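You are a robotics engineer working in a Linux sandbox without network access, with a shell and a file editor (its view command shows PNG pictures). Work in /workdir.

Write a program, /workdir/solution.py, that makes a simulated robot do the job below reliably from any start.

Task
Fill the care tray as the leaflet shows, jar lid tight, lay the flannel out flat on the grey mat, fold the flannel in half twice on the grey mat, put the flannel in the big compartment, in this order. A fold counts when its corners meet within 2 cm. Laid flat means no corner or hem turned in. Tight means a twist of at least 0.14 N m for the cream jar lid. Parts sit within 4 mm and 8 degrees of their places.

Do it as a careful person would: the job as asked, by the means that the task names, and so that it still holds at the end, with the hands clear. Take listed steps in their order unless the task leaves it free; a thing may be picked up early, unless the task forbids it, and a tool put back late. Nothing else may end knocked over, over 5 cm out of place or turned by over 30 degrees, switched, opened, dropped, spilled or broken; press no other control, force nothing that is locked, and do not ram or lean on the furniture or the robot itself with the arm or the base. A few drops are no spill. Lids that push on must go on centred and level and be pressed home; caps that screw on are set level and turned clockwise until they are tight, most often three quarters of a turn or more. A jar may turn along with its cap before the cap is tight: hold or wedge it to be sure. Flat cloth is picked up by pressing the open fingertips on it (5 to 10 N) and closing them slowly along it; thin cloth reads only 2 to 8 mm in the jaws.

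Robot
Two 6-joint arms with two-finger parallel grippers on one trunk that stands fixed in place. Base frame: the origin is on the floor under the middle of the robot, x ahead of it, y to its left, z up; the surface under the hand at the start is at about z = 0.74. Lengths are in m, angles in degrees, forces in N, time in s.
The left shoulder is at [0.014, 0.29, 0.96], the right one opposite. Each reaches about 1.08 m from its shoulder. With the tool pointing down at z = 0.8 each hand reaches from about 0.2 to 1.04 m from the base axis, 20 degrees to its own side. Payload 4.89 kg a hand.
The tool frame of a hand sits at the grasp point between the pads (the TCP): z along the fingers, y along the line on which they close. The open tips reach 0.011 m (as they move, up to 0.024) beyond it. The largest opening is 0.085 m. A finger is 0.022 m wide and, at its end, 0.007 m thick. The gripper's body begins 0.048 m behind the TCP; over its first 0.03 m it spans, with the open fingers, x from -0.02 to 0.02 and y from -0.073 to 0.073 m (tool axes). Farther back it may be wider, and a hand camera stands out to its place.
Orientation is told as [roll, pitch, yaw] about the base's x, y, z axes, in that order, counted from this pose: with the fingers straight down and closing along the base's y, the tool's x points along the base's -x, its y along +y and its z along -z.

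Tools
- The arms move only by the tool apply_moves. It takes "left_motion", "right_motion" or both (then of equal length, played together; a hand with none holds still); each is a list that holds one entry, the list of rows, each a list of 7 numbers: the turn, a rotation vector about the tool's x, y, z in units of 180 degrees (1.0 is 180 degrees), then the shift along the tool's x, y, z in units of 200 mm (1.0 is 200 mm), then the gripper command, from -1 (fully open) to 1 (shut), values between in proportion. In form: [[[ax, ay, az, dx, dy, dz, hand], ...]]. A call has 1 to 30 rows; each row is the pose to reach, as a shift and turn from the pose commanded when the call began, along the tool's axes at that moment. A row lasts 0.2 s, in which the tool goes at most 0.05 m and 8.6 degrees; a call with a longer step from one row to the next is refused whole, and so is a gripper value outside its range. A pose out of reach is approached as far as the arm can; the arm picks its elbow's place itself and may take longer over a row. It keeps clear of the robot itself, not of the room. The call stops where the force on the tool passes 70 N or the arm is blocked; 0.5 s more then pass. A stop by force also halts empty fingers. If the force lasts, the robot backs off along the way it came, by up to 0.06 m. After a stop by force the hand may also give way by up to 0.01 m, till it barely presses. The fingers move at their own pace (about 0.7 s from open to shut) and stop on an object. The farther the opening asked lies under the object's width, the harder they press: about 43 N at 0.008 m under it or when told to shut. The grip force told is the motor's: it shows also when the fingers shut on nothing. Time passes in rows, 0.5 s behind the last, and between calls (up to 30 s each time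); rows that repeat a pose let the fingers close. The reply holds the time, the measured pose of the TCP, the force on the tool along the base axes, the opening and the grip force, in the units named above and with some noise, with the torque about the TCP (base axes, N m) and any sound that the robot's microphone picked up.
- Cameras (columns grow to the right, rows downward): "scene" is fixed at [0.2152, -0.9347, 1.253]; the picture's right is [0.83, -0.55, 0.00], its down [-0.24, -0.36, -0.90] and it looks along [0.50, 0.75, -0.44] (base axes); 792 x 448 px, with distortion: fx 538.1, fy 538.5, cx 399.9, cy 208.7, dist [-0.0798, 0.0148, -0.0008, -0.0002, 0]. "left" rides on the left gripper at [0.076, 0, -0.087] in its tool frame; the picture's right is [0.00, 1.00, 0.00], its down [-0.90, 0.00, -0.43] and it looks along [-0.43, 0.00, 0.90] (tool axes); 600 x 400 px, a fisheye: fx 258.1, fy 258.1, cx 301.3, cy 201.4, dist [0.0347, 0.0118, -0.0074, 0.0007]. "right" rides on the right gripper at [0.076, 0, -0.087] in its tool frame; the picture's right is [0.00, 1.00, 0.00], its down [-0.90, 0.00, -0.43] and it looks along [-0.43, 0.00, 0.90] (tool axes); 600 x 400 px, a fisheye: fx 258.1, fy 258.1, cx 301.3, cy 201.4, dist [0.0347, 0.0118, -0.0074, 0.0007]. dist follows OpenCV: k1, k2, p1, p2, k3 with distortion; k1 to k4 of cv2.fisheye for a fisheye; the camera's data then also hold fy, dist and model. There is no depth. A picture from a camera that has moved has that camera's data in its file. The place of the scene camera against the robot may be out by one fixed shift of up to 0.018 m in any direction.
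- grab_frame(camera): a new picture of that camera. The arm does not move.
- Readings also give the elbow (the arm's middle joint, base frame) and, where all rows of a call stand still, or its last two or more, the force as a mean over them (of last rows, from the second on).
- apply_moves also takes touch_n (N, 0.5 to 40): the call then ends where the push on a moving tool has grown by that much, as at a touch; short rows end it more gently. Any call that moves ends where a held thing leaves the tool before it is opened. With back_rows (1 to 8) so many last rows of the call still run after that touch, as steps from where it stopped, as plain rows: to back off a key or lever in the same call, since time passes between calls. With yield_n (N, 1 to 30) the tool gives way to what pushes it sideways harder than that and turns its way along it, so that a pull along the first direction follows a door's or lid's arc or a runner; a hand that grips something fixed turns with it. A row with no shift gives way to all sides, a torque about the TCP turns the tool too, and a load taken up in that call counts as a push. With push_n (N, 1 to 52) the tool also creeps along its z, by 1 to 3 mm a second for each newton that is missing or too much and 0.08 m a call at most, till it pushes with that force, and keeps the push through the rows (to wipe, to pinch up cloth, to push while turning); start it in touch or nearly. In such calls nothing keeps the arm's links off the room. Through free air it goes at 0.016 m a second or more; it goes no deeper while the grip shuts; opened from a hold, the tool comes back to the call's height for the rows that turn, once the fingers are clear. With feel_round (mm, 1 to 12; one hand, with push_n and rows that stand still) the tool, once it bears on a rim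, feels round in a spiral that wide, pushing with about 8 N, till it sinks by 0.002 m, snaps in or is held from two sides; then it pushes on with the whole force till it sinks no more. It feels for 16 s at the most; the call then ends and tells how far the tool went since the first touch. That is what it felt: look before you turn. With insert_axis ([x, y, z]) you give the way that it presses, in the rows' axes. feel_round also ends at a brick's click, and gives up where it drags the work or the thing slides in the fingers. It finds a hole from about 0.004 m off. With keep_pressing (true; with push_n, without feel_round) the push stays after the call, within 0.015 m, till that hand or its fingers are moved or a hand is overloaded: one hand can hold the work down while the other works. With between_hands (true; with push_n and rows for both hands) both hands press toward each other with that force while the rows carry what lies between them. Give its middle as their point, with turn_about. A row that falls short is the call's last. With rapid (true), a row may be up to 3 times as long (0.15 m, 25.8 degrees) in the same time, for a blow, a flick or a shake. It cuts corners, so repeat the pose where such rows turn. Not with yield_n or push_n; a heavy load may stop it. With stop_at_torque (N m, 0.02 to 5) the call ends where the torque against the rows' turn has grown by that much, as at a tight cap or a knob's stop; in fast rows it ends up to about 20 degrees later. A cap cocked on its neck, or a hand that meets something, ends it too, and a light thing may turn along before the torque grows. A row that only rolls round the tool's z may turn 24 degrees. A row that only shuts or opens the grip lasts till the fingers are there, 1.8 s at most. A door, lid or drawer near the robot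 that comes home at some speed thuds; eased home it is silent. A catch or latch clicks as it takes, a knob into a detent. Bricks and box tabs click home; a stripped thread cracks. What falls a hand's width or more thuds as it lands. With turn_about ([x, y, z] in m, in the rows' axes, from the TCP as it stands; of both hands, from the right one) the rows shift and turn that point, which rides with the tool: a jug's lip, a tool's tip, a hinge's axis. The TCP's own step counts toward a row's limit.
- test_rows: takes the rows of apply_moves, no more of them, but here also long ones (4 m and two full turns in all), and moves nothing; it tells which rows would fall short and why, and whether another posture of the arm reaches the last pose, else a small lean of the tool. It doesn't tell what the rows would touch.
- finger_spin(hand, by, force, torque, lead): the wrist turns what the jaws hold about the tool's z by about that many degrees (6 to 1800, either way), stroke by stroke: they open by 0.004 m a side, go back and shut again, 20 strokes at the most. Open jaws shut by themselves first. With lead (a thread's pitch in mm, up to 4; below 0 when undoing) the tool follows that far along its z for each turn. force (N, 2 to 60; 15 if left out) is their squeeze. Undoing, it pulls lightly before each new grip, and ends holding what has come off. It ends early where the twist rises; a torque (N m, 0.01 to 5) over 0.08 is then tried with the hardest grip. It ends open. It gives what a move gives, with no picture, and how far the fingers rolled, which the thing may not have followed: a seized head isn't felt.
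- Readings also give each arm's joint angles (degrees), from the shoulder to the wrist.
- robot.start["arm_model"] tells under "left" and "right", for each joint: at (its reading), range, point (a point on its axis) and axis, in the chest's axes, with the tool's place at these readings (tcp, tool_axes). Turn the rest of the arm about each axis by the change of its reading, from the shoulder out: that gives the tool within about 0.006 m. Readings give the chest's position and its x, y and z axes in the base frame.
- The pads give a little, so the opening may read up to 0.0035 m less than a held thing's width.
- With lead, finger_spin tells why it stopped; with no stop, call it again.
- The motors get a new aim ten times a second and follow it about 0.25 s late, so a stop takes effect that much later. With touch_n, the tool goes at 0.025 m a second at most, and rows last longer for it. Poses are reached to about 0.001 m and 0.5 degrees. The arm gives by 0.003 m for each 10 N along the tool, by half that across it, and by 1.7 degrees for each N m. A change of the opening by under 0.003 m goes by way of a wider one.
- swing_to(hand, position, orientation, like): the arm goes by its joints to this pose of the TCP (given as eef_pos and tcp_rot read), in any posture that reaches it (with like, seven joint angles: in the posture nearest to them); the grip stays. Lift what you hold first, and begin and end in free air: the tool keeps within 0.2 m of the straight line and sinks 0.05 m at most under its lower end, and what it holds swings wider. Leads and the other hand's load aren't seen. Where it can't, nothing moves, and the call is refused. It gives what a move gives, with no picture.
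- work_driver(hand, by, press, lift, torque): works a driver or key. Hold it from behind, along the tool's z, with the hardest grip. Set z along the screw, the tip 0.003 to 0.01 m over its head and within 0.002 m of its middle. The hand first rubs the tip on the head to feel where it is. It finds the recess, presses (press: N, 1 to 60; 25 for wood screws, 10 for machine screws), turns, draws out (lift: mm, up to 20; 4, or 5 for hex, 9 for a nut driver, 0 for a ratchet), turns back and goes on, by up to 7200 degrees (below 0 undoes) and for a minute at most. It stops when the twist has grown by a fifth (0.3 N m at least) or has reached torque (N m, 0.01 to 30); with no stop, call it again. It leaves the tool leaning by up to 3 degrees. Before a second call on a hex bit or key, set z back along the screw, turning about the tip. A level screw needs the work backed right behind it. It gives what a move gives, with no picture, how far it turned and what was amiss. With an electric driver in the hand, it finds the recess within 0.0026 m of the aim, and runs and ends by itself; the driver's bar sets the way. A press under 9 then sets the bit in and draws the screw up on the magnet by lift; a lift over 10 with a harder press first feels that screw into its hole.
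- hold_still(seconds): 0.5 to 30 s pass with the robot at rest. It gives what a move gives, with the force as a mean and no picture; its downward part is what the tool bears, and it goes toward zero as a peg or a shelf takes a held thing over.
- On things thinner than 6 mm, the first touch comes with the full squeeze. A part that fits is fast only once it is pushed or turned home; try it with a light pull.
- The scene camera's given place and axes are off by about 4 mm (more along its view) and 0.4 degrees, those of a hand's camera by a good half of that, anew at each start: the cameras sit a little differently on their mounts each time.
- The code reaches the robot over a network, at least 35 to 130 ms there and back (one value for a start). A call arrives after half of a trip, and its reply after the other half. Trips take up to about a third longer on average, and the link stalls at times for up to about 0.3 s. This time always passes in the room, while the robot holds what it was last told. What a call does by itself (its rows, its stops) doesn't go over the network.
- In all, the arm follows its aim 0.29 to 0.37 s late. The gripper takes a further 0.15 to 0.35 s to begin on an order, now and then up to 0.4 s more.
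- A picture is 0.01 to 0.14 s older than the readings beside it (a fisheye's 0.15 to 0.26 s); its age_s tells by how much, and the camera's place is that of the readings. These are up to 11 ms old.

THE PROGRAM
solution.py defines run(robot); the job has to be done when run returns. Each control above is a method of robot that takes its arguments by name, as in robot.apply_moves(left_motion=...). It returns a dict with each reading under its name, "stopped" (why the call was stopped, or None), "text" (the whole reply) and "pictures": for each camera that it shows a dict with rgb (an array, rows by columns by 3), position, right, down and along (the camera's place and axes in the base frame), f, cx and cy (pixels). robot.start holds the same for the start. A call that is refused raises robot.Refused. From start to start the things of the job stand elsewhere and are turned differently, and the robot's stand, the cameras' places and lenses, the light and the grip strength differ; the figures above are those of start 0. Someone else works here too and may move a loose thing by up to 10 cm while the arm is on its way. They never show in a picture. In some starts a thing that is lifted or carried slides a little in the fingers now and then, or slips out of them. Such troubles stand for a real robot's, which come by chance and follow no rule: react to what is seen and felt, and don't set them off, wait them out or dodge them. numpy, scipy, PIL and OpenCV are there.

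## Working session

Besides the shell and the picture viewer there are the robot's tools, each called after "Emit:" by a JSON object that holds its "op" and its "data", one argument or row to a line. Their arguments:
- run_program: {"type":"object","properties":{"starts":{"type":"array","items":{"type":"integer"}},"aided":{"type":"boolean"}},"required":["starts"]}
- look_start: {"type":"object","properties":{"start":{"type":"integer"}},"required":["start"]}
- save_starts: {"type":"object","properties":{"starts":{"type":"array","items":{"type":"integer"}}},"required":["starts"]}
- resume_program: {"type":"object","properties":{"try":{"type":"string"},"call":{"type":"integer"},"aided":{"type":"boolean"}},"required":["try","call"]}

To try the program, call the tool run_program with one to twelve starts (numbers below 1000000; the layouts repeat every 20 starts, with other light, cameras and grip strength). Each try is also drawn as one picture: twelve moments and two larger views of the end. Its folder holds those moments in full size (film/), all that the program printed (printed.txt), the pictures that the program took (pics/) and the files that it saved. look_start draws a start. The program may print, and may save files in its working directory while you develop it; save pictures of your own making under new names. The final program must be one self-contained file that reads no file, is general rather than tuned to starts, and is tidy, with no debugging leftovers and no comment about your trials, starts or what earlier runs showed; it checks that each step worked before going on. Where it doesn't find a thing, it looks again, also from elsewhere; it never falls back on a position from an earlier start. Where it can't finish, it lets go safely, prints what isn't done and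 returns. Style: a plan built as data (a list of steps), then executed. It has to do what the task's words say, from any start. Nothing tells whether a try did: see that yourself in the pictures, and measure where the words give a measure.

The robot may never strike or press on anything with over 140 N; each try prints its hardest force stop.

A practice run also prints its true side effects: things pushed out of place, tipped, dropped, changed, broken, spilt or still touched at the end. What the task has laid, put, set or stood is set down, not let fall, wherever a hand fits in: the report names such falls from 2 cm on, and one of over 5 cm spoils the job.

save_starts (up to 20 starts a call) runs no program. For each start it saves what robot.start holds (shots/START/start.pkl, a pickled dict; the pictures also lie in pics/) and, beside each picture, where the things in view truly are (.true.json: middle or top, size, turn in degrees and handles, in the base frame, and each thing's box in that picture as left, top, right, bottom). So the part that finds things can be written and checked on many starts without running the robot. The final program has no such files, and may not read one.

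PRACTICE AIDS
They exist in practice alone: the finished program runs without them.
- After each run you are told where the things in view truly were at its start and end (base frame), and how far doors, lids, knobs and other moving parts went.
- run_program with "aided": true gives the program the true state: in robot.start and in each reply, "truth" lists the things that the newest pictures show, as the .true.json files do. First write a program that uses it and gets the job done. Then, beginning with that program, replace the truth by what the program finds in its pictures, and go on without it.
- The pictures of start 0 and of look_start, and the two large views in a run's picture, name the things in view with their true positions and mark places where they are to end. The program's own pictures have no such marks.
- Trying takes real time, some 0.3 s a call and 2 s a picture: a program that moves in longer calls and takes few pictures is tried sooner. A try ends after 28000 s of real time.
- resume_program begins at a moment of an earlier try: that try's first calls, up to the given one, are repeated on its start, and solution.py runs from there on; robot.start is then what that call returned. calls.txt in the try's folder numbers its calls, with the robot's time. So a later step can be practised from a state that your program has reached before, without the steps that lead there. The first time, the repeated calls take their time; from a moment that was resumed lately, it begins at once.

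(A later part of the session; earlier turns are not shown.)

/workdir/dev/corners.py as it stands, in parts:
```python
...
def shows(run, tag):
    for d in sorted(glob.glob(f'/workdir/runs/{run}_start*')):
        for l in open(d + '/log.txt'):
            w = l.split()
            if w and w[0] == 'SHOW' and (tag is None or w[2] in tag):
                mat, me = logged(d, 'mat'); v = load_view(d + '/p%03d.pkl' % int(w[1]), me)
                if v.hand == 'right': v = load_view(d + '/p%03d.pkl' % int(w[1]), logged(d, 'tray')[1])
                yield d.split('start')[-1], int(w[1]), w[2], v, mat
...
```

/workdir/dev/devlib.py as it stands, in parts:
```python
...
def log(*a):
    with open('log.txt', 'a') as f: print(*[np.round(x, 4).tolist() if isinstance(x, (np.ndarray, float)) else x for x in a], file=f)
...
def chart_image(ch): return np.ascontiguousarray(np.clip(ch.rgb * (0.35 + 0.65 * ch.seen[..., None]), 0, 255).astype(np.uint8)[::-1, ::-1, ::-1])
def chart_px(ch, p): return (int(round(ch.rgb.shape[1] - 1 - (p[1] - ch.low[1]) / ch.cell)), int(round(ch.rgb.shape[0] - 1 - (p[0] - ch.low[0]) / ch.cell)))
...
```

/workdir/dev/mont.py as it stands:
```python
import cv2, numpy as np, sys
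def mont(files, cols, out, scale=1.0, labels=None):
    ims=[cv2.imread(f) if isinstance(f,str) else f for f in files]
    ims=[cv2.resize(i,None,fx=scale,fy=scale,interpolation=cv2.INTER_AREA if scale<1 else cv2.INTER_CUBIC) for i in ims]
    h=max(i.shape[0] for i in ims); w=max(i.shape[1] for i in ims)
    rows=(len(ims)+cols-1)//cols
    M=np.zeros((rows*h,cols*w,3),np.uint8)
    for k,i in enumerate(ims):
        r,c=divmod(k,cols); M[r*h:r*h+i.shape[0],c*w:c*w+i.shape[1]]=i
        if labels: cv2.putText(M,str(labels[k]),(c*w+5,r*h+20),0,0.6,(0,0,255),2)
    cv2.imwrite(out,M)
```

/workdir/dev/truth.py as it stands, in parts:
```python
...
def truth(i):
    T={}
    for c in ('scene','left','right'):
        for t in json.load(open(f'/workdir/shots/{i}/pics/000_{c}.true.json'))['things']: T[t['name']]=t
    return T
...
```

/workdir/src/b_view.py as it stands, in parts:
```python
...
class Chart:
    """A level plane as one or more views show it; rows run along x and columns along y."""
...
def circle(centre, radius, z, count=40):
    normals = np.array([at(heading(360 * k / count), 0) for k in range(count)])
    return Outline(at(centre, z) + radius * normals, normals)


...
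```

```bash
cd /workdir && cat dev/tagged.py dev/devlib.py dev/trace.py dev/stack.py dev/corners.py | head -300
```

```text
import sys, glob; sys.path.insert(0,'/workdir/dev')
from mont import *
# usage: tagged.py RUN cols scale crop tag1,tag2 [starts]
ims=[]; lab=[]; c=int(sys.argv[4])
for d in sorted(glob.glob(f'/workdir/runs/{sys.argv[1]}_start*')):
    s=d.split('start')[-1]
    if len(sys.argv)>6 and s not in sys.argv[6].split(','): continue
    for k,l in enumerate(l.split() for l in open(d+'/log.txt') if l.startswith('SHOW')):
        if any(l[2].startswith(t) for t in sys.argv[5].split(',')):
            im=cv2.imread(d+'/c%02d.png'%k); o=im[c:400-c,c:400-c].copy()
            if c: cv2.putText(o,' '.join(l[2:l.index('FL')] if 'FL' in l else l[2:]).replace(' s0',' ').replace(' o0',' '),(3,o.shape[0]-5),0,0.45,(255,255,255),1)
            ims.append(o); lab.append(f'{s}:{l[1]}')
mont(ims,int(sys.argv[2]),'/workdir/view/a.png',float(sys.argv[3]),lab)

# ---- development only
import pickle, time, os, sys
class Spy:
    """Logs every call into log.txt and keeps the pictures."""
    def __init__(s, robot):
        s.r = robot; s.start = robot.start; s.Refused = robot.Refused; s.n = 0; s.read = {k: v for k, v in robot.start.items() if k != 'pictures'}; s.truth = {t['name']: t for t in robot.start.get('truth') or []}
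    def __getattr__(s, name):
        def f(**kw):
            t = time.time(); rep = getattr(s.r, name)(**kw)
            if name != 'test_rows': s.n += 1
            for th in rep.get('truth') or []: s.truth[th['name']] = th
            s.read.update({k: v for k, v in rep.items() if k != 'pictures'})
            if name == 'grab_frame':
                pickle.dump({'pic': dict(rep['pictures'][kw['camera']]), 'cam': kw['camera'], 'read': s.read}, open('p%03d.pkl' % s.n, 'wb'))
                log('#%d pic %s' % (s.n, kw['camera']), fltxt(rep))
            elif name == 'test_rows': log('   test', rep['text'][:150])
            else:
                hs = [h for h in HANDS if h + '_motion' in kw or kw.get('hand') == h]
                extra = [l for l in rep['text'].split('\n') if not l.startswith(('clock', 'left_', 'right_', 'chest', 'left joints', 'right joints'))]
                log('#%d %s t=%.0f' % (s.n, name[:5], rep['clock']), {k: v for k, v in kw.items() if 'motion' not in k} or '', *['%s %s %s F%s w%.4f' % (h[0], rep[h + '_eef_pos'], rep[h + '_tcp_rot'], rep[h + '_force'], rep[h + '_width']) for h in hs], *[e.replace('the force on the tool changed by as much as was asked; the commanded pose now lies on the row\'s line, as far along as the tool got', 'touch') for e in extra])
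            return rep
        return f
def fltxt(rep):
    for t in rep.get('truth') or []:
        if t['name'] == 'flannel': return 'FL %s open %s top %s' % (t['own_corners'], t['lies_open'], t['top_z'])
    return ''
def log(*a):
    with open('log.txt', 'a') as f: print(*[np.round(x, 4).tolist() if isinstance(x, (np.ndarray, float)) else x for x in a], file=f)
def variant():
    import fcntl
    with open('/workdir/dev/queue', 'r+') as f:
        fcntl.flock(f, fcntl.LOCK_EX); L = f.read().strip().split('\n'); f.seek(0); f.truncate(); f.write('\n'.join(L[1:]) + '\n')
    log('VARIANT', L[0]); return eval(L[0])
def load_view(f, mount=np.zeros(6)):
    d = pickle.load(open(f, 'rb')); r = d['read']; h = d['cam']
    tool = Pose(np.array(r[h + '_eef_pos']), Rotation.from_euler('xyz', r[h + '_tcp_rot'], degrees=True).as_matrix() @ DOWN)
    v = View(d['pic'], tool, r[h + '_width'], mount); v.truth = {t['name']: t for t in r.get('truth') or []}; v.hand = h; return v
def chart_image(ch): return np.ascontiguousarray(np.clip(ch.rgb * (0.35 + 0.65 * ch.seen[..., None]), 0, 255).astype(np.uint8)[::-1, ::-1, ::-1])
def chart_px(ch, p): return (int(round(ch.rgb.shape[1] - 1 - (p[1] - ch.low[1]) / ch.cell)), int(round(ch.rgb.shape[0] - 1 - (p[0] - ch.low[0]) / ch.cell)))
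SHOWN = [0]; STORY = []
def show(job, cloth, tag, pair=None):
    ch = cloth.chart; im = chart_image(ch); t = job.arms.robot.truth.get('flannel')
    for tip in cloth.tips:
        cv2.circle(im, chart_px(ch, tip.xy), 3, (255, 0, 0), -1); cv2.putText(im, '%d/%d' % (tip.angle, tip.rough), chart_px(ch, tip.xy), 0, 0.45, (255, 255, 255), 1)
    for k in range(0, len(pair or []), 2): cv2.line(im, chart_px(ch, pair[k].xy), chart_px(ch, pair[min(k + 1, len(pair) - 1)].xy), (255, 0, 255), 1 if len(pair) > 1 else 9)
    txt = '%s s%.2f' % (tag, cloth.share)
    if t:
        c = np.array(t['own_corners'])
        for q in c: cv2.circle(im, chart_px(ch, q), 2, (0, 0, 255), -1)
        txt += ' o%.2f' % t['lies_open']
        D = np.linalg.norm(c[:, None] - c[None], axis=-1); d = np.sort(D[np.triu_indices(4, 1)])
        if tag == 'fold1': txt += ' gap %d %d' % tuple(d[:2] * 1000)
        if tag in ('fold2', 'stowed'): txt += ' gap %d' % (d[-1] * 1000)
        if tag in ('fold1', 'fold2', 'stowed'):
            b = cloth.box(20 if tag != 'stowed' else wrap(job.tray.yaw, 90) + 90)[0]; loc = np.round(((c - c.mean(0)) @ b.R) * 1000).astype(int); log('LOC', tag, loc.tolist(), np.round(cloth.box(20)[1] * 1000)); STORY.append(str(loc.tolist()).replace(' ', ''))
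    x, y = chart_px(ch, cloth.middle); r = 200; im = cv2.copyMakeBorder(im, r, r, r, r, cv2.BORDER_CONSTANT)[y:y + 2 * r, x:x + 2 * r].copy()
    cv2.putText(im, txt, (5, 390), 0, 0.6, (0, 0, 0), 4); cv2.putText(im, txt, (5, 390), 0, 0.6, (255, 255, 255), 1)
    cv2.imwrite('c%02d.png' % SHOWN[0], im); SHOWN[0] += 1
    STORY.append(txt)
    log('SHOW', job.arms.robot.n, txt, fltxt({'truth': [t] if t else []}))
def start_number(): return int(os.getcwd().split('start')[-1])
def snap(job, cam, xy=None): pass
def peek(job, hand):
    if hand == "scene":
        rgb = job.arms.call("grab_frame", camera=hand)["pictures"][hand]["rgb"]; im = cv2.resize(np.ascontiguousarray(rgb[40:240, 260:460, ::-1]), (400, 400)); cv2.imwrite("c%02d.png" % SHOWN[0], im); SHOWN[0] += 1; return
    rgb = job.arms.call('grab_frame', camera=hand)['pictures'][hand]['rgb']; im = np.ascontiguousarray(rgb[:, 100:500, ::-1])
    cv2.putText(im, '%s w%.1f' % (hand, job.arms.width(hand) * 1e3), (5, 20), 0, 0.7, (255, 255, 255), 2)
    cv2.imwrite('c%02d.png' % SHOWN[0], im); SHOWN[0] += 1
def own_sheet(cols=6, scale=0.8):
    import glob; sys.path.insert(0, '/workdir/dev'); from mont import mont
    fs = sorted(glob.glob('c??.png'))
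    if fs: mont(fs, cols, '/workdir/view/e.png', scale)
def err(job, part, pose):
    t = job.arms.robot.truth.get(part.name)
    if not t: return ''
    e = (pose.carry((0, 0, part.height / 2)) - t['centre']) * 1e3
    return 'ERR %s yaw %.0f tilt %s' % (np.round(e @ yawed(job.arms.pose('right').yaw), 1).tolist(), wrap(pose.yaw - t['yaw'], part.symmetry) if part.symmetry else 0, t['tilt'])
import sys; sys.path.insert(0, '/workdir/dev')
from corners import *
# usage: trace.py RUN ncols s:corner[:first] ...
run, N = sys.argv[1], int(sys.argv[2]); rows = []
data = {}
for s, n, tag, v, mat in shows(run, None):
    if any(a.startswith(s + ':') for a in sys.argv[3:]): data.setdefault(s, []).append((n, tag, v))
for a in sys.argv[3:]:
    s, k, *f = a.split(':'); f = int(f[0]) if f else 0; tiles = []
    for n, tag, v in data[s][f:f + N]:
        t = np.array(v.truth['flannel']['own_corners'])[int(k)]
        ch = Chart([v], t[:2] - 0.05, t[:2] + 0.05, t[2], 0.000625); im = chart_image(ch)[:160, :160].copy(); cv2.circle(im, chart_px(ch, t), 2, (0, 0, 255), -1)
        cv2.putText(im, '%s.%s %s z%d' % (s, k, tag[:4], (t[2] - 0.743) * 1e3), (2, 12), 0, 0.45, (255, 255, 255), 1); tiles.append(im)
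    rows.append(np.hstack(tiles + [tiles[0] * 0] * (N - len(tiles))))
if len(rows) % 2: rows.append(rows[0] * 0)
cv2.imwrite('/workdir/view/a.png', np.hstack([np.vstack(rows[:len(rows) // 2]), np.vstack(rows[len(rows) // 2:])]) if N <= 6 else np.vstack(rows))
import cv2, numpy as np, sys
ims=[cv2.imread('/workdir/view/e_%s.png'%k) for k in sys.argv[2:]]; w=int(sys.argv[1])*320
cv2.imwrite('/workdir/view/a.png', np.vstack([cv2.copyMakeBorder(i,0,0,0,2000,0)[:, :w] for i in ims]))
import sys, glob, re; sys.path.insert(0, '/workdir'); sys.path.insert(0, '/workdir/dev')
from solution import *
def logged(d, key):
    l = next(l for l in open(d + '/log.txt') if l.startswith(key + ' '))
    v = [float(x) for x in re.findall(r'-?\d+\.?\d*(?:e-?\d+)?', l)]
    return Pose(np.array(v[:3]), yawed(v[3])), np.array(v[4:])
def shows(run, tag):
    for d in sorted(glob.glob(f'/workdir/runs/{run}_start*')):
        for l in open(d + '/log.txt'):
            w = l.split()
            if w and w[0] == 'SHOW' and (tag is None or w[2] in tag):
                mat, me = logged(d, 'mat'); v = load_view(d + '/p%03d.pkl' % int(w[1]), me)
                if v.hand == 'right': v = load_view(d + '/p%03d.pkl' % int(w[1]), logged(d, 'tray')[1])
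                yield d.split('start')[-1], int(w[1]), w[2], v, mat
if __name__ == '__main__':
    tiles = []
    for s, n, tag, v, mat in shows(sys.argv[1], sys.argv[2].split(',')):
        cl = spot_cloth([v], mat.xy, 0.3); T = np.array(v.truth['flannel']['own_corners']); box, size = cl.box(0)
        for c in cl.corners(box.yaw):
            t = T[np.linalg.norm(T[:, :2] - c, axis=1).argmin()]; m = c + 0.022 * unit(cl.middle - c)
            ch = Chart([v], m - 0.04, m + 0.04, MAT_TOP + 0.003, 0.0005); im = chart_image(ch)[:160, :160].copy(); cv2.circle(im, chart_px(ch, t), 2, (0, 0, 255), -1)
            cv2.putText(im, '%s:%d z%d' % (s, n, (t[2] - 0.743) * 1e3), (2, 12), 0, 0.45, (255, 255, 255), 1); tiles.append(im)
    while len(tiles) % 12: tiles.append(tiles[0] * 0)
    cv2.imwrite('/workdir/view/a.png', np.vstack([np.hstack(tiles[k:k + 12]) for k in range(0, len(tiles), 12)]))
```

```bash
cd /workdir && python3 dev/tagged.py 047 6 1.0 35 FLAT,fold1,fold2 114,83,90,81,84,108,94,99
```

```text
(no output)
```

View /workdir/view/a.png

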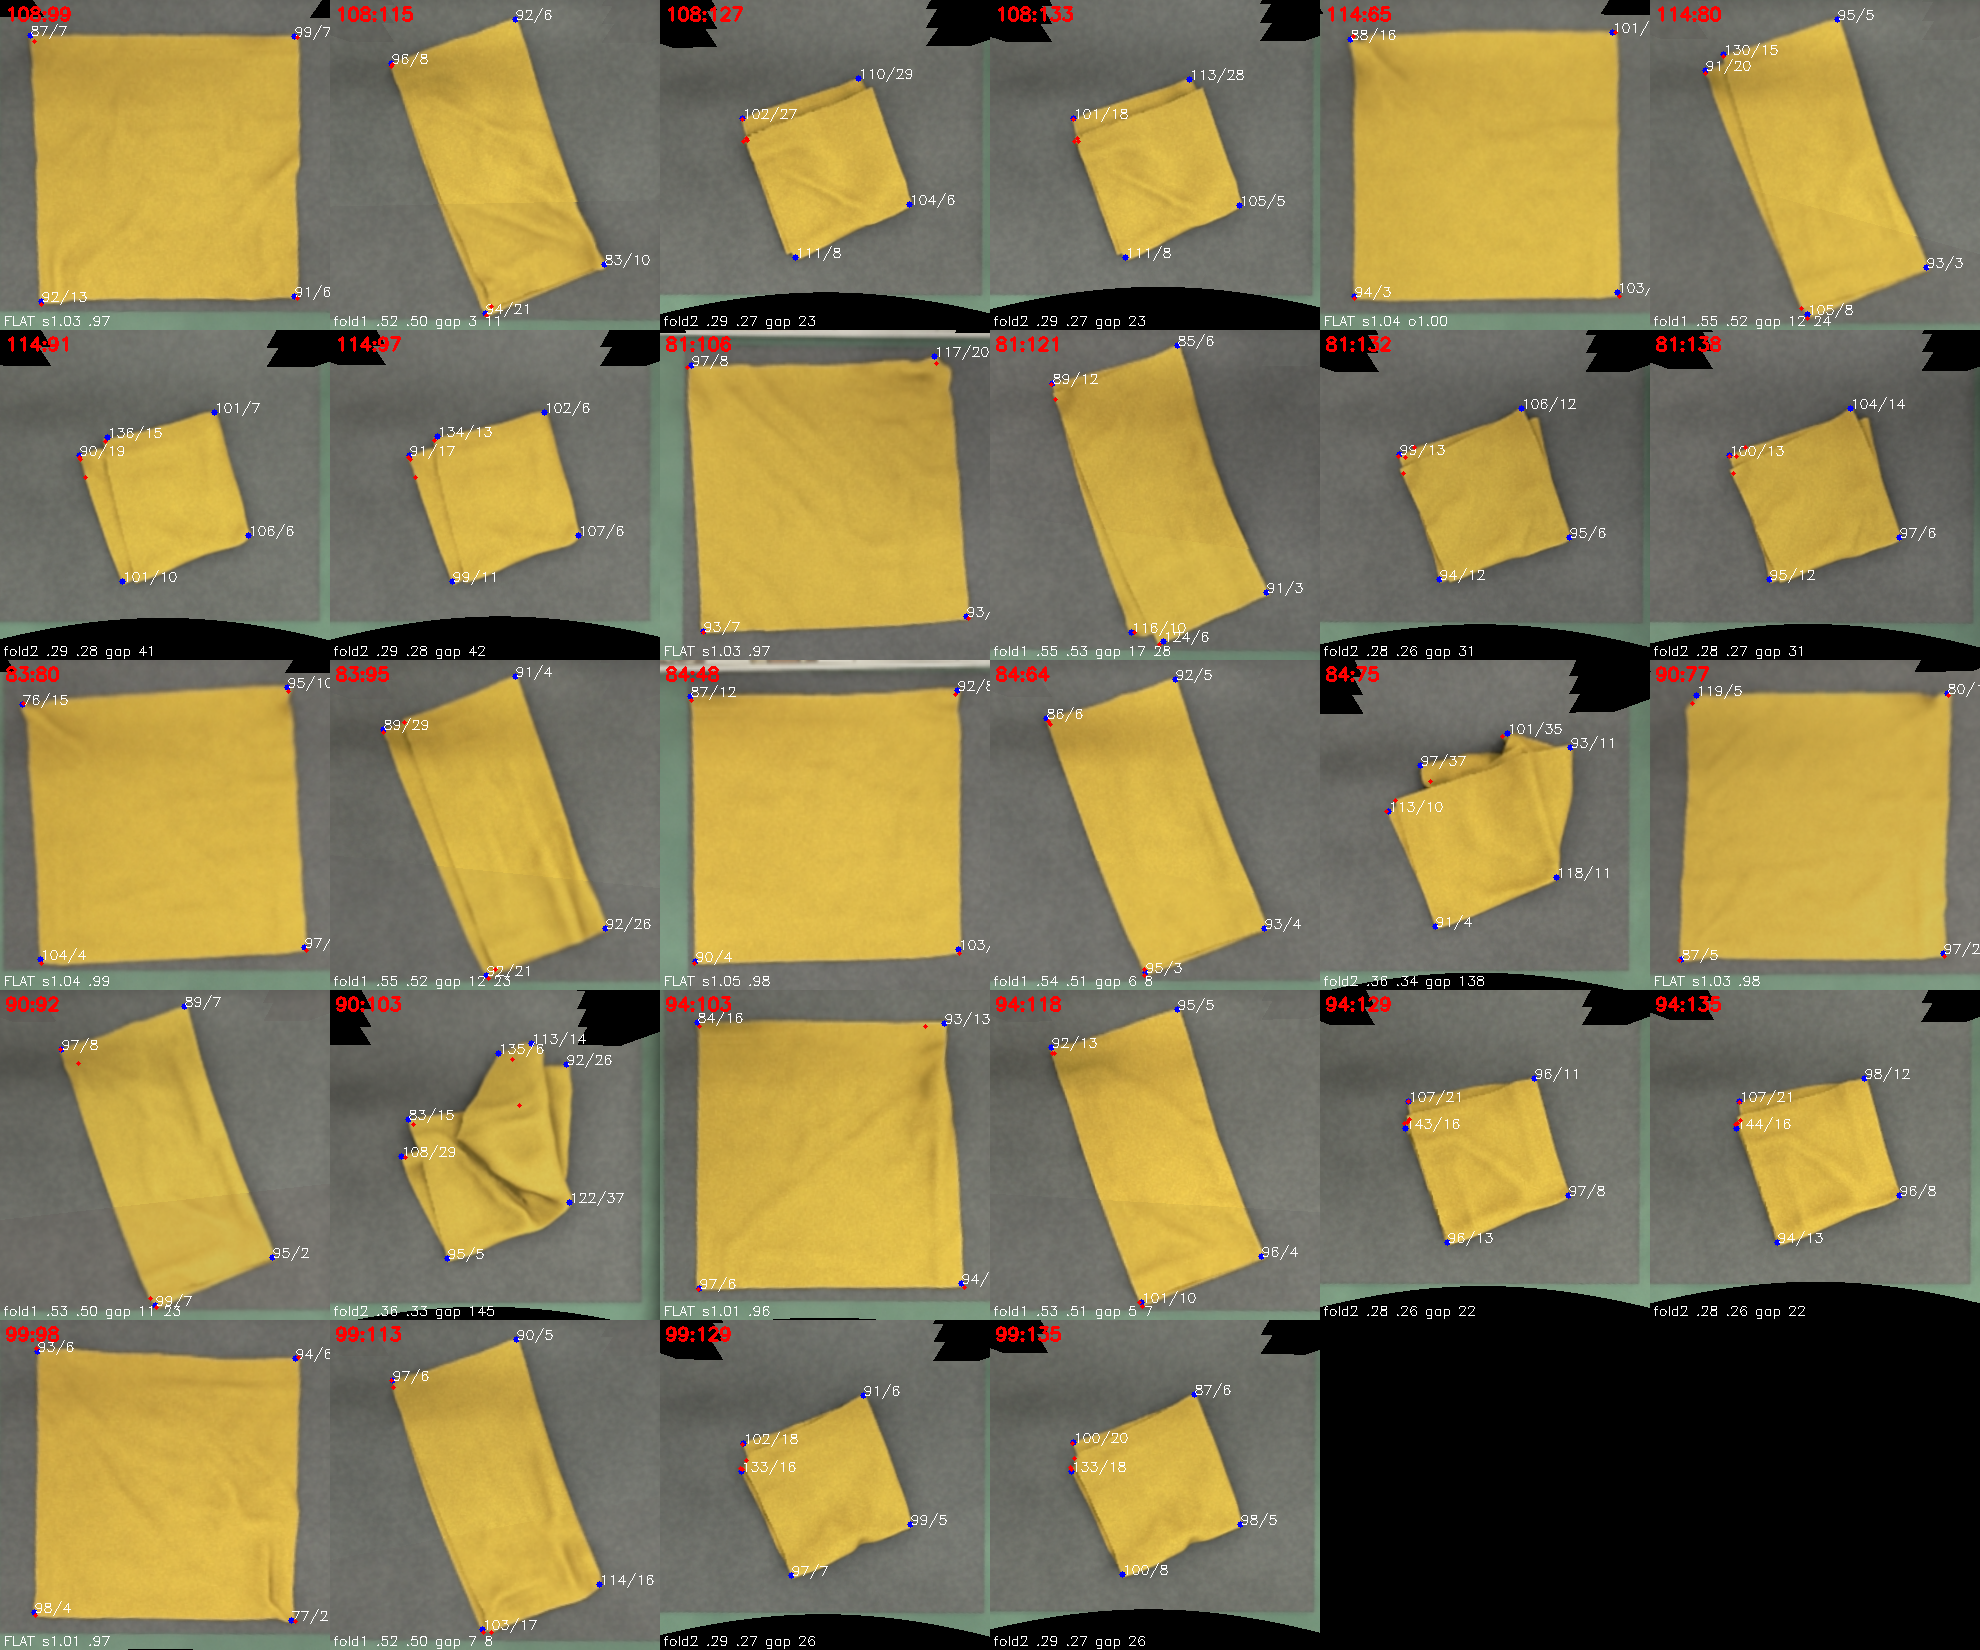

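```bash
cd /workdir && cat /tmp/an3.py; ls runs | awk -F_ '{print $1}' | uniq -c | tr '\n' ' '; grep -h "^P = " dev/e_cloth_032.py dev/e_cloth_034.py; grep -n "COMPARTMENT\|^RIM" src/d_tray.py | head; cat dev/t8.py; cat dev/exp.py
```

```text
import sys, glob, re, pickle; sys.path.insert(0,'/workdir'); sys.path.insert(0,'/workdir/dev')
from solution import *
for d in sorted(sum((glob.glob('/workdir/runs/%s_start*'%r) for r in sys.argv[1:]),[])):
    L=open(d+'/log.txt').read().split('\n')
    v=[float(x) for x in re.findall(r'-?\d+\.?\d*(?:e-?\d+)?', next(l for l in L if l.startswith('mat ')))]
    pics=[]
    for l in L:
        m=re.match(r'#(\d+) pic (\w+)',l)
        if m: pics.append(int(m.group(1)))
        if l.startswith('SHOW') and ' fold1 ' in l:
            ids=[p for p in pics[-3:] if p>=pics[-1]-3]
            views=[load_view(d+'/p%03d.pkl'%p, np.array(v[4:])) for p in ids]
            T=np.array(views[-1].truth['flannel']['own_corners'])
            cl=spot_cloth(views, T[:,:2].mean(0)+0.06*heading(-70), 0.3); box,size=cl.box(20)
            loc=box.inverse().carry(T); out=[]
            for s in (-1,1):
                p=loc[loc[:,0]*s>0]; p=p[np.argsort(p[:,2])]; out.append((p[0,1]-p[1,1], size[1]/2-p[0,1]))
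            left=box.R[:2,1]; w=(cl.edge_at(box.xy,-left)-cl.edge_at(box.xy,left))@left
            print(d[14:], 'size',np.round(size*1e3,1),'wmid %.1f'%(w*1e3),'b',np.round([o[0]*1e3 for o in out]),'edge-bottom',np.round([o[1]*1e3 for o in out]), 'yaw %.0f'%box.yaw)
      1 002       1 003       1 004       4 005       1 006       1 007       1 008      12 009       8 010       1 011       1 012       1 013       1 014       1 015       1 016      12 017       1 018       1 019       1 020       1 021       1 022       1 023       1 024       1 025       1 026       8 027       6 028      12 029      12 030       1 031      12 032       1 033      12 034       1 035       1 036       1 037       1 038       1 039       1 040       1 041       1 042       1 043       1 044       1 045      12 046      12 047 P = dict(rounds=25, bare=0.003, drag=0.01, ltilt=18, stilt=20, aoff=0.0, share=1.0, tol=0.007, until=1e9, iron=6)
P = dict(rounds=25, bare=0.003, drag=0.01, ltilt=18, stilt=15, aoff=0.0, share=1.0, tol=0.007, until=1e9, iron=6, gentle=True)
3:INSERT_TOP, POCKET_FLOOR, RIM, COMPARTMENT_FLOOR = 0.029, 0.020, 0.032, 0.006
5:COMPARTMENT, COMPARTMENT_SIZE = np.array([0.0, -0.072, 0.0]), np.array([0.18, 0.18])
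90:    insert, compartment = (*INSERT[:2], *INSERT_SIZE / 2), (*COMPARTMENT[:2], *COMPARTMENT_SIZE / 2)
174:        return job.tray.p[2] + ((INSERT_TOP + POCKET_FLOOR) / 2 if on_insert else COMPARTMENT_FLOOR)
def run(robot):
    import glob, json, re
    robot = Spy(robot); job = Job(Arms(robot)); n = start_number()
    def logged(key):
        l = next(l for f in sorted(glob.glob('/workdir/runs/*_start%d/log.txt' % n))[::-1] for l in open(f) if l.startswith(key + ' '))
        v = [float(x) for x in re.findall(r'-?\d+\.?\d*(?:e-?\d+)?', l)]
        return Pose(np.array(v[:3]), yawed(v[3])), np.array(v[4:])
    job.mat, job.mount_error['left'] = logged('mat')
    job.tray, job.mount_error['right'] = logged('tray')
    try: exec(open("/workdir/dev/exp.py").read(), dict(globals(), job=job, robot=robot, arms=job.arms, N=n))
    except Trouble as e: print('TROUBLE', e); log('TROUBLE', e)
    finally: own_sheet(); os.system("cp /workdir/view/e.png /workdir/view/e_%s.png" % os.path.basename(os.getcwd())[:3]); print('\n'.join(STORY))
cloth = see_cloth(job, job.mat.xy, 0.36)
STORY.append(str(smooth_corners(job, cloth, 0.007)))
show(job, job.cloth, 'end')
STORY.append(fltxt({'truth': [robot.truth['flannel']]}))
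```

```bash
cd /workdir && cat > /tmp/z.py <<'E'
import sys; sys.path.insert(0,'/workdir/dev')
from corners import *
tiles=[]
for s,n,tag,v,mat in shows('047',['fold2']):
    if (s,n) in (('108',127),('94',129),('99',129),('105',None),('87',None),('81',132),('114',91)):
        T=np.array(v.truth['flannel']['own_corners']); m=np.array(v.truth['flannel']['centre'][:2])
        ch=Chart([v],m-0.1,m+0.1,0.748,0.00033); im=chart_image(ch)[:600,:600].copy()
        g=im.astype(np.float32); g=np.clip((g-cv2.GaussianBlur(g,(0,0),25))*3+cv2.GaussianBlur(g,(0,0),25),0,255).astype(np.uint8)
        for k,t in enumerate(T): cv2.putText(g,str(k),chart_px(ch,t),0,0.5,(0,0,255),1); cv2.circle(g,chart_px(ch,t),2,(0,0,255),-1)
        cv2.putText(g,s,(5,20),0,0.7,(255,255,255),2); tiles.append(g)
cv2.imwrite('view/a.png',np.hstack(tiles[:3]))
E
python3 /tmp/z.py
```

```text
(no output)
```

View /workdir/view/a.png

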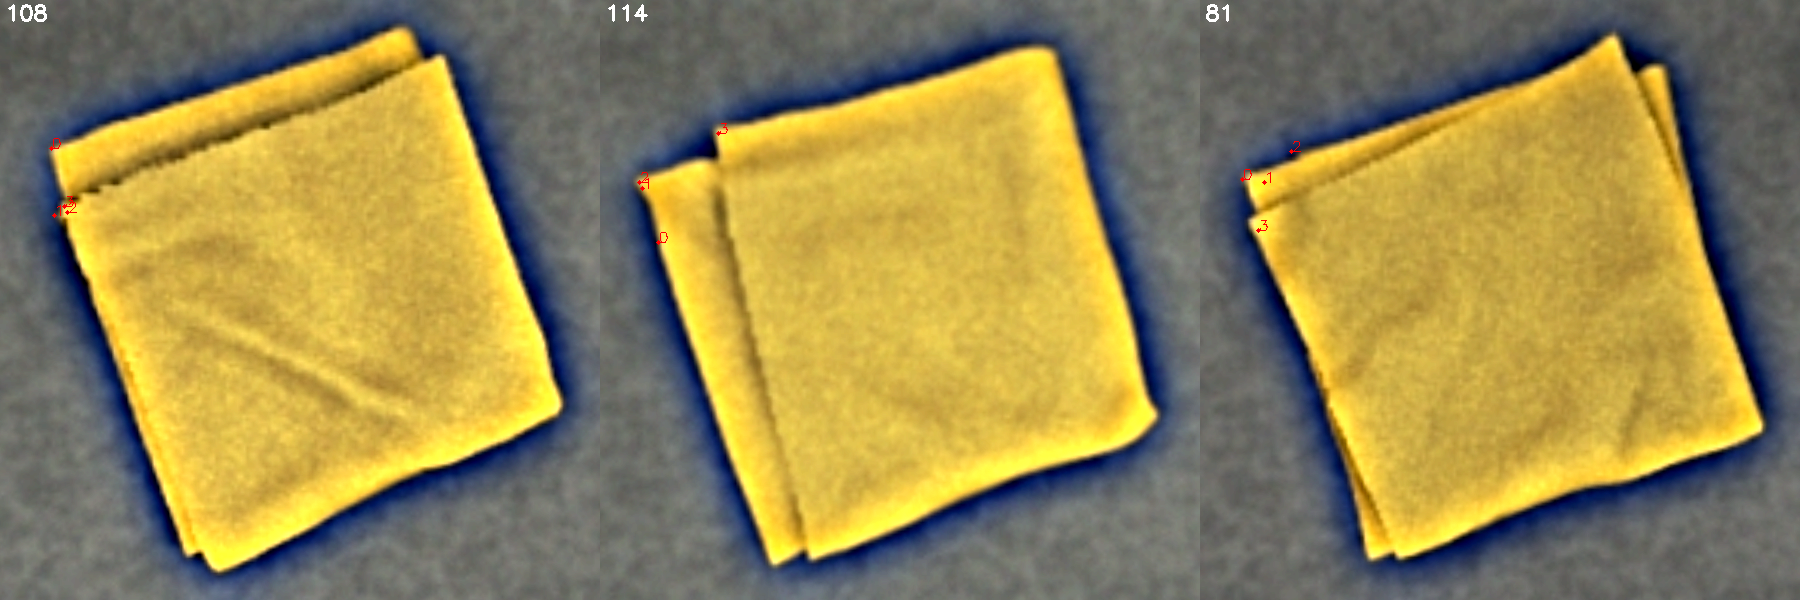

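```bash
cd /workdir && python3 /tmp/an3.py 030 032 034 046 047 2>&1 | cut -c1-120
```

```text
030_start60 size [265.5 131.2] wmid 130.3 b [ -1. -18.] edge-bottom [ 5. 24.] yaw 20
030_start60 size [254.8 131.1] wmid 131.7 b [-14.   3.] edge-bottom [19. 16.] yaw 22
030_start62 size [262.7 132.6] wmid 132.5 b [-1. -3.] edge-bottom [4. 7.] yaw 20
030_start63 size [265.2 131.5] wmid 130.7 b [-3.  3.] edge-bottom [7. 5.] yaw 20
030_start64 size [271.  133.2] wmid 134.4 b [ 2. 11.] edge-bottom [4. 4.] yaw 20
030_start64 size [263.4 133.5] wmid 133.4 b [-26.  -3.] edge-bottom [31.  7.] yaw 18
030_start65 size [267.4 132.3] wmid 132.3 b [ 1. -3.] edge-bottom [4. 4.] yaw 20
030_start65 size [270.5 132.6] wmid 134.7 b [ 5. -7.] edge-bottom [ 3. 12.] yaw 20
030_start67 size [269.7 134.4] wmid 134.7 b [-10.  -6.] edge-bottom [25. 15.] yaw 18
030_start69 size [270. 141.] wmid 141.7 b [ 11. -19.] edge-bottom [12. 23.] yaw 22
030_start72 size [271.8 129.8] wmid 130.0 b [-1. -0.] edge-bottom [4. 7.] yaw 21
030_start72 size [264.6 135.7] wmid 138.2 b [  6. -14.] edge-bottom [15. 20.] yaw 20
030_start76 size [266.9 133.5] wmid 132.7 b [-4. -9.] edge-bottom [ 9. 23.] yaw 20
030_start77 size [265.2 133. ] wmid 133.3 b [-1.  4.] edge-bottom [5. 4.] yaw 20
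030_start77 size [267.8 131.9] wmid 132.8 b [-12. -12.] edge-bottom [16. 14.] yaw 20
030_start78 size [268.5 132.2] wmid 133.6 b [-1. -1.] edge-bottom [3. 6.] yaw 20
032_start80 size [267.6 133.3] wmid 134.2 b [ 4. -3.] edge-bottom [4. 7.] yaw 20
032_start81 size [270.3 133.3] wmid 134.6 b [-1.  0.] edge-bottom [1. 3.] yaw 20
032_start82 size [265.9 131.3] wmid 129.8 b [-3. -4.] edge-bottom [4. 6.] yaw 20
032_start82 size [267.8 130.5] wmid 130.4 b [-1. -0.] edge-bottom [3. 5.] yaw 19
032_start83 size [269.3 131.2] wmid 131.3 b [  4. -10.] edge-bottom [ 4. 17.] yaw 21
032_start84 size [269.8 133.2] wmid 134.3 b [ 0. -2.] edge-bottom [5. 4.] yaw 20
032_start86 size [267.3 131. ] wmid 131.1 b [1. 2.] edge-bottom [-0.  2.] yaw 20
032_start86 size [267.3 130.2] wmid 122.8 b [-0. -5.] edge-bottom [ 6. 11.] yaw 20
032_start88 size [268.5 132.7] wmid 133.2 b [-1. -1.] edge-bottom [6. 5.] yaw 19
032_start88 size [266.5 131.8] wmid 132.6 b [-9. -3.] edge-bottom [12.  7.] yaw 20
032_start93 size [269.4 131.9] wmid 132.4 b [-0.  2.] edge-bottom [6. 4.] yaw 20
032_start94 size [266.9 131.8] wmid 131.0 b [ 1. 13.] edge-bottom [4. 5.] yaw 20
032_start99 size [267.  131.6] wmid 130.8 b [  3. -12.] edge-bottom [ 4. 16.] yaw 20
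034_start102 size [268.4 132.6] wmid 131.3 b [-1. -2.] edge-bottom [4. 7.] yaw 20
034_start106 size [269.2 133. ] wmid 133.9 b [ 4. -2.] edge-bottom [3. 3.] yaw 20
034_start108 size [269.5 132.2] wmid 131.7 b [ -0. -23.] edge-bottom [ 3. 25.] yaw 20
034_start110 size [265.5 132. ] wmid 129.3 b [-1.  1.] edge-bottom [7. 5.] yaw 20
034_start114 size [270.4 133.1] wmid 133.2 b [23. -6.] edge-bottom [ 4. 10.] yaw 19
034_start117 size [268.6 133.1] wmid 133.2 b [0. 8.] edge-bottom [3. 9.] yaw 20
034_start119 size [266.  132.7] wmid 132.0 b [-2. -2.] edge-bottom [5. 5.] yaw 20
046_start102 size [267.  132.2] wmid 131.8 b [-2. -2.] edge-bottom [4. 8.] yaw 22
046_start117 size [268.4 130.9] wmid 130.0 b [-1. -0.] edge-bottom [3. 4.] yaw 20
046_start87 size [266.7 133.2] wmid 133.5 b [ 0. -2.] edge-bottom [2. 6.] yaw 20
047_start105 size [266.9 132.6] wmid 133.0 b [-3. -3.] edge-bottom [4. 5.] yaw 20
047_start108 size [266.5 129.9] wmid 131.0 b [ 8. -2.] edge-bottom [6. 3.] yaw 20
047_start114 size [270.4 135.2] wmid 134.8 b [ -2. -23.] edge-bottom [ 4. 23.] yaw 22
047_start81 size [269.9 134.9] wmid 135.4 b [-20.  -1.] edge-bottom [26.  5.] yaw 18
047_start83 size [269.1 138.1] wmid 138.7 b [10. 23.] edge-bottom [ 9. -1.] yaw 21
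047_start84 size [269.4 133.1] wmid 133.8 b [ 2. -1.] edge-bottom [4. 4.] yaw 20
047_start87 size [269.6 132.1] wmid 132.7 b [ -2. -13.] edge-bottom [ 5. 21.] yaw 21
047_start90 size [271.2 130.4] wmid 131.4 b [-3. 12.] edge-bottom [6. 3.] yaw 20
047_start94 size [266.3 132.5] wmid 132.9 b [-2. -2.] edge-bottom [5. 5.] yaw 19
047_start99 size [265.8 132.1] wmid 133.2 b [ 8. -0.] edge-bottom [6. 4.] yaw 20
```

```bash
cd /workdir && grep -n -A22 "SHOW.*FLAT" runs/047_start114/log.txt | cut -c1-260 | head -60
```

```text
76:SHOW 65 FLAT s1.04 o1.00 FL [[0.581, 0.019, 0.744], [0.845, 0.023, 0.745], [0.841, 0.285, 0.746], [0.579, 0.284, 0.746]] open 1.0 top 0.752
77-#66 apply t=148  l [0.7459, 0.1525, 0.9827] [0.3, 0.1, 0.3] F[-0.6, 1.5, 0.4] w0.0852
78-#67 pic left FL [[0.581, 0.019, 0.744], [0.845, 0.023, 0.745], [0.841, 0.285, 0.746], [0.579, 0.284, 0.746]] open 1.0 top 0.752
79-#68 apply t=153  l [0.7063, 0.2698, 0.8653] [0.1, -0.1, -89.8] F[-1.1, -0.5, 0.8] w0.0340 r [0.7105, 0.036, 0.8627] [0.1, 0.2, 90.5] F[0.1, -0.2, -0.6] w0.0338
80-#69 apply t=154  l [0.7051, 0.27, 0.7815] [-0.2, -0.1, -89.3] F[0.0, -0.3, -0.2] w0.0340 r [0.7094, 0.0348, 0.7827] [-0.1, -0.2, 90.4] F[0.1, -0.2, 0.9] w0.0338
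81-#70 apply t=155  l [0.7053, 0.2699, 0.7681] [-0.1, -0.1, -89.3] F[0.2, 0.2, 0.3] w0.0340 r [0.7094, 0.0347, 0.7689] [-0.1, -0.2, 90.9] F[-0.2, 0.6, -0.3] w0.0338
82-#71 apply t=164 {'push_n': 8} l [0.7041, 0.2703, 0.7675] [0.1, 0.3, -89.9] F[-3.5, -2.4, 7.7] w0.0035 r [0.7114, 0.035, 0.7675] [-0.4, 0.3, 90.4] F[2.6, 0.6, 9.1] w0.0022
83-#72 apply t=169  l [0.7786, 0.3256, 0.9093] [0.1, -0.1, -160.4] F[1.3, 0.5, 0.0] w0.0029 r [0.5578, 0.2435, 0.9091] [0.2, 0.4, 19.4] F[0.7, 0.0, 0.3] w0.0022
84-HANG 0.0029 0.0022
85-#73 apply t=174  l [0.8531, 0.1184, 0.7708] [-20.0, 0.2, -160.4] F[0.0, -0.4, -1.0] w0.0029 r [0.6311, 0.0383, 0.7708] [19.9, 0.4, 19.5] F[0.5, 0.2, -0.1] w0.0022
86-#74 apply t=176  l [0.8584, 0.1047, 0.7717] [-19.9, 0.2, -160.4] F[0.5, -0.2, 0.1] w0.0297 r [0.6363, 0.0244, 0.7709] [19.9, 0.4, 19.5] F[0.3, 0.1, 0.5] w0.0301
87-#75 apply t=177  l [0.8615, 0.0964, 0.8794] [-0.1, -0.1, -159.8] F[1.7, 0.2, 0.4] w0.0297 r [0.6391, 0.0152, 0.8794] [0.3, -0.1, 19.2] F[-0.8, -0.3, 0.0] w0.0301
88-#76 apply t=180  r [0.4785, -0.3339, 1.0207] [0.4, -0.2, -0.1] F[0.2, 0.4, -1.1] w0.0301
89-#77 apply t=186  l [0.7591, 0.1433, 0.932] [0.1, 0.0, -0.2] F[1.2, -0.2, -0.3] w0.0848
90-#78 pic left FL [[0.58, 0.159, 0.746], [0.57, 0.153, 0.743], [0.815, 0.255, 0.749], [0.832, 0.237, 0.748]] open 0.52 top 0.755
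91-#79 apply t=188  l [0.7502, 0.146, 1.0542] [-0.4, 0.0, 0.3] F[-0.5, -0.3, 0.9] w0.0848
92-#80 pic left FL [[0.58, 0.159, 0.746], [0.57, 0.153, 0.743], [0.815, 0.255, 0.749], [0.832, 0.237, 0.748]] open 0.52 top 0.755
93-LOC fold1 [[-126, 5, 0], [-138, 3, -3], [128, 7, 3], [137, -16, 2]] [270.0, 135.0]
94-SHOW 80 fold1 s0.55 o0.52 gap 12 24 FL [[0.58, 0.159, 0.746], [0.57, 0.153, 0.743], [0.815, 0.255, 0.749], [0.832, 0.237, 0.748]] open 0.52 top 0.755
95-#81 apply t=193  l [0.6989, 0.2032, 0.8705] [-0.2, 0.2, -68.3] F[0.6, 0.0, 0.3] w0.0336 r [0.7446, 0.0879, 0.865] [0.3, -14.7, 111.8] F[-0.1, -0.1, -0.3] w0.0342
96-#82 apply t=194  l [0.6992, 0.2018, 0.7875] [0.0, -0.2, -68.3] F[-0.6, 0.2, 0.3] w0.0336 r [0.7446, 0.0892, 0.7845] [-0.2, -15.1, 111.9] F[-0.1, 0.6, -0.3] w0.0342
97-#83 apply t=196  l [0.6978, 0.2033, 0.7739] [0.4, 0.1, -68.3] F[0.5, -0.4, -0.2] w0.0336 r [0.7436, 0.0882, 0.7694] [-0.2, -15.0, 111.9] F[0.4, -0.7, -0.5] w0.0342
98-#84 apply t=202 {'push_n': 8} l [0.6947, 0.2098, 0.7694] [-0.3, -32.3, -68.3] F[-4.6, -2.7, 9.4] w0.0022 r [0.7434, 0.0903, 0.769] [-0.2, -15.0, 111.3] F[-1.1, -2.5, 9.5] w0.0028
```

```bash
cd /workdir && cat > /tmp/an4.py <<'E'
import sys, glob, re, numpy as np
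def nums(s): return np.array([float(x) for x in re.findall(r'-?\d+\.?\d*(?:e-?\d+)?', s)])
def FL(l): return nums(l.split('FL [')[1].split('open')[0]).reshape(4,3)
def hands(l):
    return {m.group(1):(nums(m.group(2)),nums(m.group(3)),nums(m.group(4)),float(m.group(5))) for m in re.finditer(r' ([lr]) \[(.*?)\] \[(.*?)\] F\[(.*?)\] w([\d.]+)',l)}
rows=[]
for d in sorted(sum((glob.glob('/workdir/runs/%s_start*'%r) for r in sys.argv[1:]),[])):
    L=open(d+'/log.txt').read().split('\n')
    for i,l in enumerate(L):
        if l.startswith('SHOW') and ' fold1 ' in l:
            j=max(k for k in range(i) if 'push_n' in L[k] and len(hands(L[k]))==2)
            k=max(k for k in range(j) if ' pic ' in L[k])
            T0=FL(L[k]); T1=FL(l); H=hands(L[j-1]); H2=hands(L[j]); c=T0.mean(0)
            idx={(int(np.sign(t[0]-c[0])),int(np.sign(t[1]-c[1]))):n for n,t in enumerate(T0)}
            if len(idx)<4: continue
            left=np.array([-np.sin(np.radians(20)),np.cos(np.radians(20)),0]); al=np.array([left[1],-left[0],0])
            out=[]
            for h,s in (('l',1),('r',-1)):
                far,near=idx[(1,s)],idx[(-1,s)]; f=(T0[far]-T0[near])[:2]; ln=np.linalg.norm(f); f/=ln
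                off=(H[h][0][:2]-(T0[far]+T0[near])[:2]/2)@f
                b=(T1[far]-T1[near])@left; a=(T1[far]-T1[near])@al
                out.append('%s off %5.1f len %3.0f w %.1f Fx %4.1f b %4.0f a %4.0f'%(h,off*1e3,ln*1e3,H2[h][3]*1e3,H2[h][2][0],b*1e3,a*1e3)); rows.append((off*1e3,b*1e3,h))
            print(d[14:].ljust(13),' | '.join(out))
import matplotlib; matplotlib.use('Agg'); import matplotlib.pyplot as plt
for h,c in (('l','r'),('r','b')): plt.plot([r[0] for r in rows if r[2]==h],[r[1] for r in rows if r[2]==h],c+'.')
plt.grid(); plt.savefig('/workdir/view/a.png')
E
python3 /tmp/an4.py 030 032 034 046 047
```

```text
030_start60   l off   2.5 len 260 w 2.4 Fx -2.6 b  -18 a  -14 | r off   1.2 len 263 w 2.8 Fx -0.4 b   -1 a    2
030_start60   l off  -0.8 len 255 w 1.8 Fx  0.3 b    3 a    1 | r off   7.4 len 244 w 2.4 Fx -0.2 b  -14 a   12
030_start62   l off   2.3 len 260 w 2.3 Fx -1.5 b   -3 a   13 | r off  -4.1 len 267 w 2.5 Fx  2.4 b   -1 a    1
030_start63   l off  -1.4 len 252 w 2.6 Fx -4.0 b    3 a    4 | r off  -0.2 len 262 w 2.6 Fx  2.1 b   -3 a    6
030_start64   l off   1.9 len 249 w 8.4 Fx  0.5 b   11 a   -8 | r off  -0.7 len 258 w 2.5 Fx -2.3 b    2 a   -8
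030_start64   l off  -3.1 len 264 w 2.0 Fx -0.4 b   -4 a    7 | r off  -7.3 len 241 w 1.9 Fx -1.8 b   26 a   11
030_start65   l off  -2.3 len 267 w 2.3 Fx  0.7 b   -3 a    5 | r off  -2.5 len 259 w 2.5 Fx -0.3 b    1 a    3
030_start65   l off   0.7 len 251 w 3.5 Fx  1.6 b   -7 a   -7 | r off  -3.4 len 258 w 2.5 Fx -0.7 b    5 a   -8
030_start67   l off   1.9 len 251 w 2.7 Fx -0.3 b   -6 a   15 | r off   5.4 len 245 w 2.4 Fx -4.9 b    9 a   25
030_start69   l off  -5.3 len 261 w 4.8 Fx -1.6 b   19 a   -5 | r off   2.7 len 260 w 2.2 Fx -1.5 b   11 a   -6
030_start72   l off   1.4 len 261 w 1.9 Fx -1.1 b   -0 a   -8 | r off   0.1 len 256 w 1.9 Fx  1.9 b   -2 a  -10
030_start72   l off   0.7 len 247 w 2.4 Fx -2.2 b   14 a   -0 | r off  -1.9 len 250 w 2.0 Fx  0.1 b    6 a    6
030_start76   l off  -3.6 len 244 w 5.9 Fx -1.3 b   -9 a   14 | r off   1.6 len 263 w 2.4 Fx -3.4 b    4 a   10
030_start77   l off  -1.2 len 262 w 2.2 Fx -1.9 b    4 a   18 | r off   0.4 len 266 w 2.2 Fx -0.9 b   -1 a   -6
030_start77   l off   2.5 len 248 w 2.2 Fx -3.8 b  -12 a   -2 | r off   3.5 len 261 w 2.4 Fx -0.7 b  -12 a   -4
030_start78   l off  -1.8 len 264 w 2.9 Fx  0.3 b   -1 a   -4 | r off  -2.1 len 263 w 2.1 Fx  0.2 b   -1 a   -8
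032_start80   l off   4.5 len 257 w 2.4 Fx  1.0 b   -3 a   -5 | r off   1.7 len 260 w 2.6 Fx -1.2 b   -4 a   -4
032_start81   l off  -2.3 len 263 w 2.3 Fx  0.1 b    0 a   -1 | r off  -2.2 len 268 w 1.8 Fx  1.7 b   -1 a   -3
032_start82   l off  -1.6 len 250 w 1.5 Fx -0.5 b   -4 a    8 | r off   0.4 len 262 w 1.9 Fx -0.2 b   -3 a    8
032_start82   l off  -0.9 len 255 w 2.1 Fx  0.9 b   -1 a   10 | r off  -3.2 len 268 w 2.2 Fx  1.2 b   -1 a    7
032_start83   l off   6.2 len 254 w 2.7 Fx -2.5 b  -10 a  -19 | r off   0.8 len 260 w 2.4 Fx -2.0 b    4 a  -10
032_start84   l off   2.4 len 262 w 2.2 Fx  1.9 b   -2 a   -2 | r off  -0.9 len 262 w 2.5 Fx  0.4 b    0 a   -4
032_start86   l off   2.5 len 261 w 2.4 Fx -2.1 b    2 a    4 | r off   1.6 len 262 w 2.0 Fx  0.9 b    1 a   -1
032_start86   l off   0.8 len 258 w 2.6 Fx -1.0 b   -5 a   -4 | r off  -0.3 len 259 w 2.6 Fx  0.8 b   -0 a   -5
032_start88   l off   2.9 len 255 w 2.4 Fx -1.0 b   -1 a   -0 | r off   0.5 len 259 w 2.6 Fx  0.6 b   -1 a   -3
032_start88   l off   0.9 len 257 w 2.9 Fx -2.1 b   -3 a    8 | r off   3.5 len 256 w 2.1 Fx -0.2 b   -9 a    3
032_start93   l off  -0.4 len 264 w 1.8 Fx -1.6 b    2 a   -3 | r off   1.3 len 258 w 2.0 Fx -0.4 b   -0 a  -11
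032_start94   l off  -0.7 len 243 w 2.2 Fx -1.8 b   13 a    2 | r off  -1.7 len 263 w 2.5 Fx -0.1 b    1 a   -8
032_start99   l off   3.0 len 242 w 2.2 Fx  1.7 b  -12 a   -4 | r off   0.5 len 255 w 2.4 Fx -1.0 b    3 a  -11
034_start102  l off  -0.8 len 264 w 2.5 Fx  1.3 b   -2 a   -1 | r off  -0.7 len 265 w 2.5 Fx -0.5 b   -1 a   -6
034_start106  l off   2.0 len 267 w 2.2 Fx -2.5 b   -2 a   -2 | r off  -2.8 len 257 w 1.9 Fx -2.4 b    4 a  -12
034_start108  l off   5.4 len 254 w 2.1 Fx -1.1 b  -23 a    1 | r off   0.8 len 266 w 2.6 Fx  2.7 b   -0 a    6
034_start110  l off  -2.1 len 261 w 2.5 Fx  0.7 b    1 a    6 | r off  -0.3 len 261 w 2.5 Fx  0.2 b   -1 a    6
034_start114  l off   0.1 len 264 w 2.4 Fx -5.3 b   -6 a    4 | r off   0.2 len 266 w 2.6 Fx  1.7 b  -23 a    3
034_start117  l off   0.8 len 252 w 2.6 Fx  2.1 b   -8 a  -25 | r off   1.2 len 267 w 2.4 Fx -0.3 b    0 a    0
034_start119  l off  -2.8 len 261 w 2.2 Fx  2.2 b   -1 a    7 | r off  -1.0 len 263 w 1.9 Fx  1.7 b   -2 a    2
046_start102  l off   1.8 len 254 w 2.6 Fx  0.1 b   -2 a    5 | r off   1.3 len 264 w 2.5 Fx  0.4 b   -2 a    3
046_start117  l off   0.7 len 263 w 2.3 Fx  1.6 b   -0 a   -5 | r off  -1.9 len 265 w 2.6 Fx  0.4 b   -1 a  -10
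046_start87   l off   0.7 len 259 w 2.1 Fx -1.6 b   -2 a    7 | r off   0.4 len 266 w 2.5 Fx -1.5 b    0 a   -1
047_start105  l off  -1.9 len 263 w 5.0 Fx  0.0 b   -3 a    3 | r off  -0.6 len 265 w 3.5 Fx  0.6 b   -3 a    3
047_start108  l off   0.3 len 263 w 2.0 Fx  1.6 b   -2 a    2 | r off  -2.6 len 261 w 2.7 Fx -2.0 b    8 a   -7
047_start114  l off  -4.8 len 262 w 3.5 Fx -3.5 b   23 a  -10 | r off  -3.4 len 264 w 2.2 Fx  2.6 b   -2 a  -11
047_start81   l off  -3.5 len 265 w 3.1 Fx  1.7 b   -1 a   15 | r off  -4.2 len 257 w 2.3 Fx -2.2 b   19 a   20
047_start83   l off  -6.5 len 261 w 5.1 Fx -2.5 b   23 a   -2 | r off  -1.9 len 260 w 3.6 Fx  0.2 b   10 a   -6
047_start84   l off  -1.6 len 263 w 2.4 Fx  1.3 b   -1 a   -4 | r off   0.8 len 259 w 2.4 Fx  1.4 b    2 a   -6
047_start87   l off   0.6 len 248 w 2.4 Fx -1.8 b   13 a   -6 | r off   0.5 len 261 w 3.5 Fx -0.1 b   -2 a   -8
047_start90   l off   1.4 len 257 w 3.0 Fx -0.7 b  -12 a  -19 | r off  -4.1 len 261 w 2.8 Fx  0.7 b   -3 a  -11
047_start94   l off   0.2 len 263 w 2.5 Fx  2.3 b   -2 a   -1 | r off  -1.5 len 264 w 2.5 Fx  1.8 b   -1 a   -5
047_start99   l off  -1.0 len 267 w 1.9 Fx -1.1 b   -1 a    7 | r off  -6.0 len 264 w 2.5 Fx -1.3 b    8 a    3Traceback (most recent call last):
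  File "/tmp/an4.py", line 24, in <module>
    import matplotlib; matplotlib.use('Agg'); import matplotlib.pyplot as plt
    ^^^^^^^^^^^^^^^^^
ModuleNotFoundError: No module named 'matplotlib'
```

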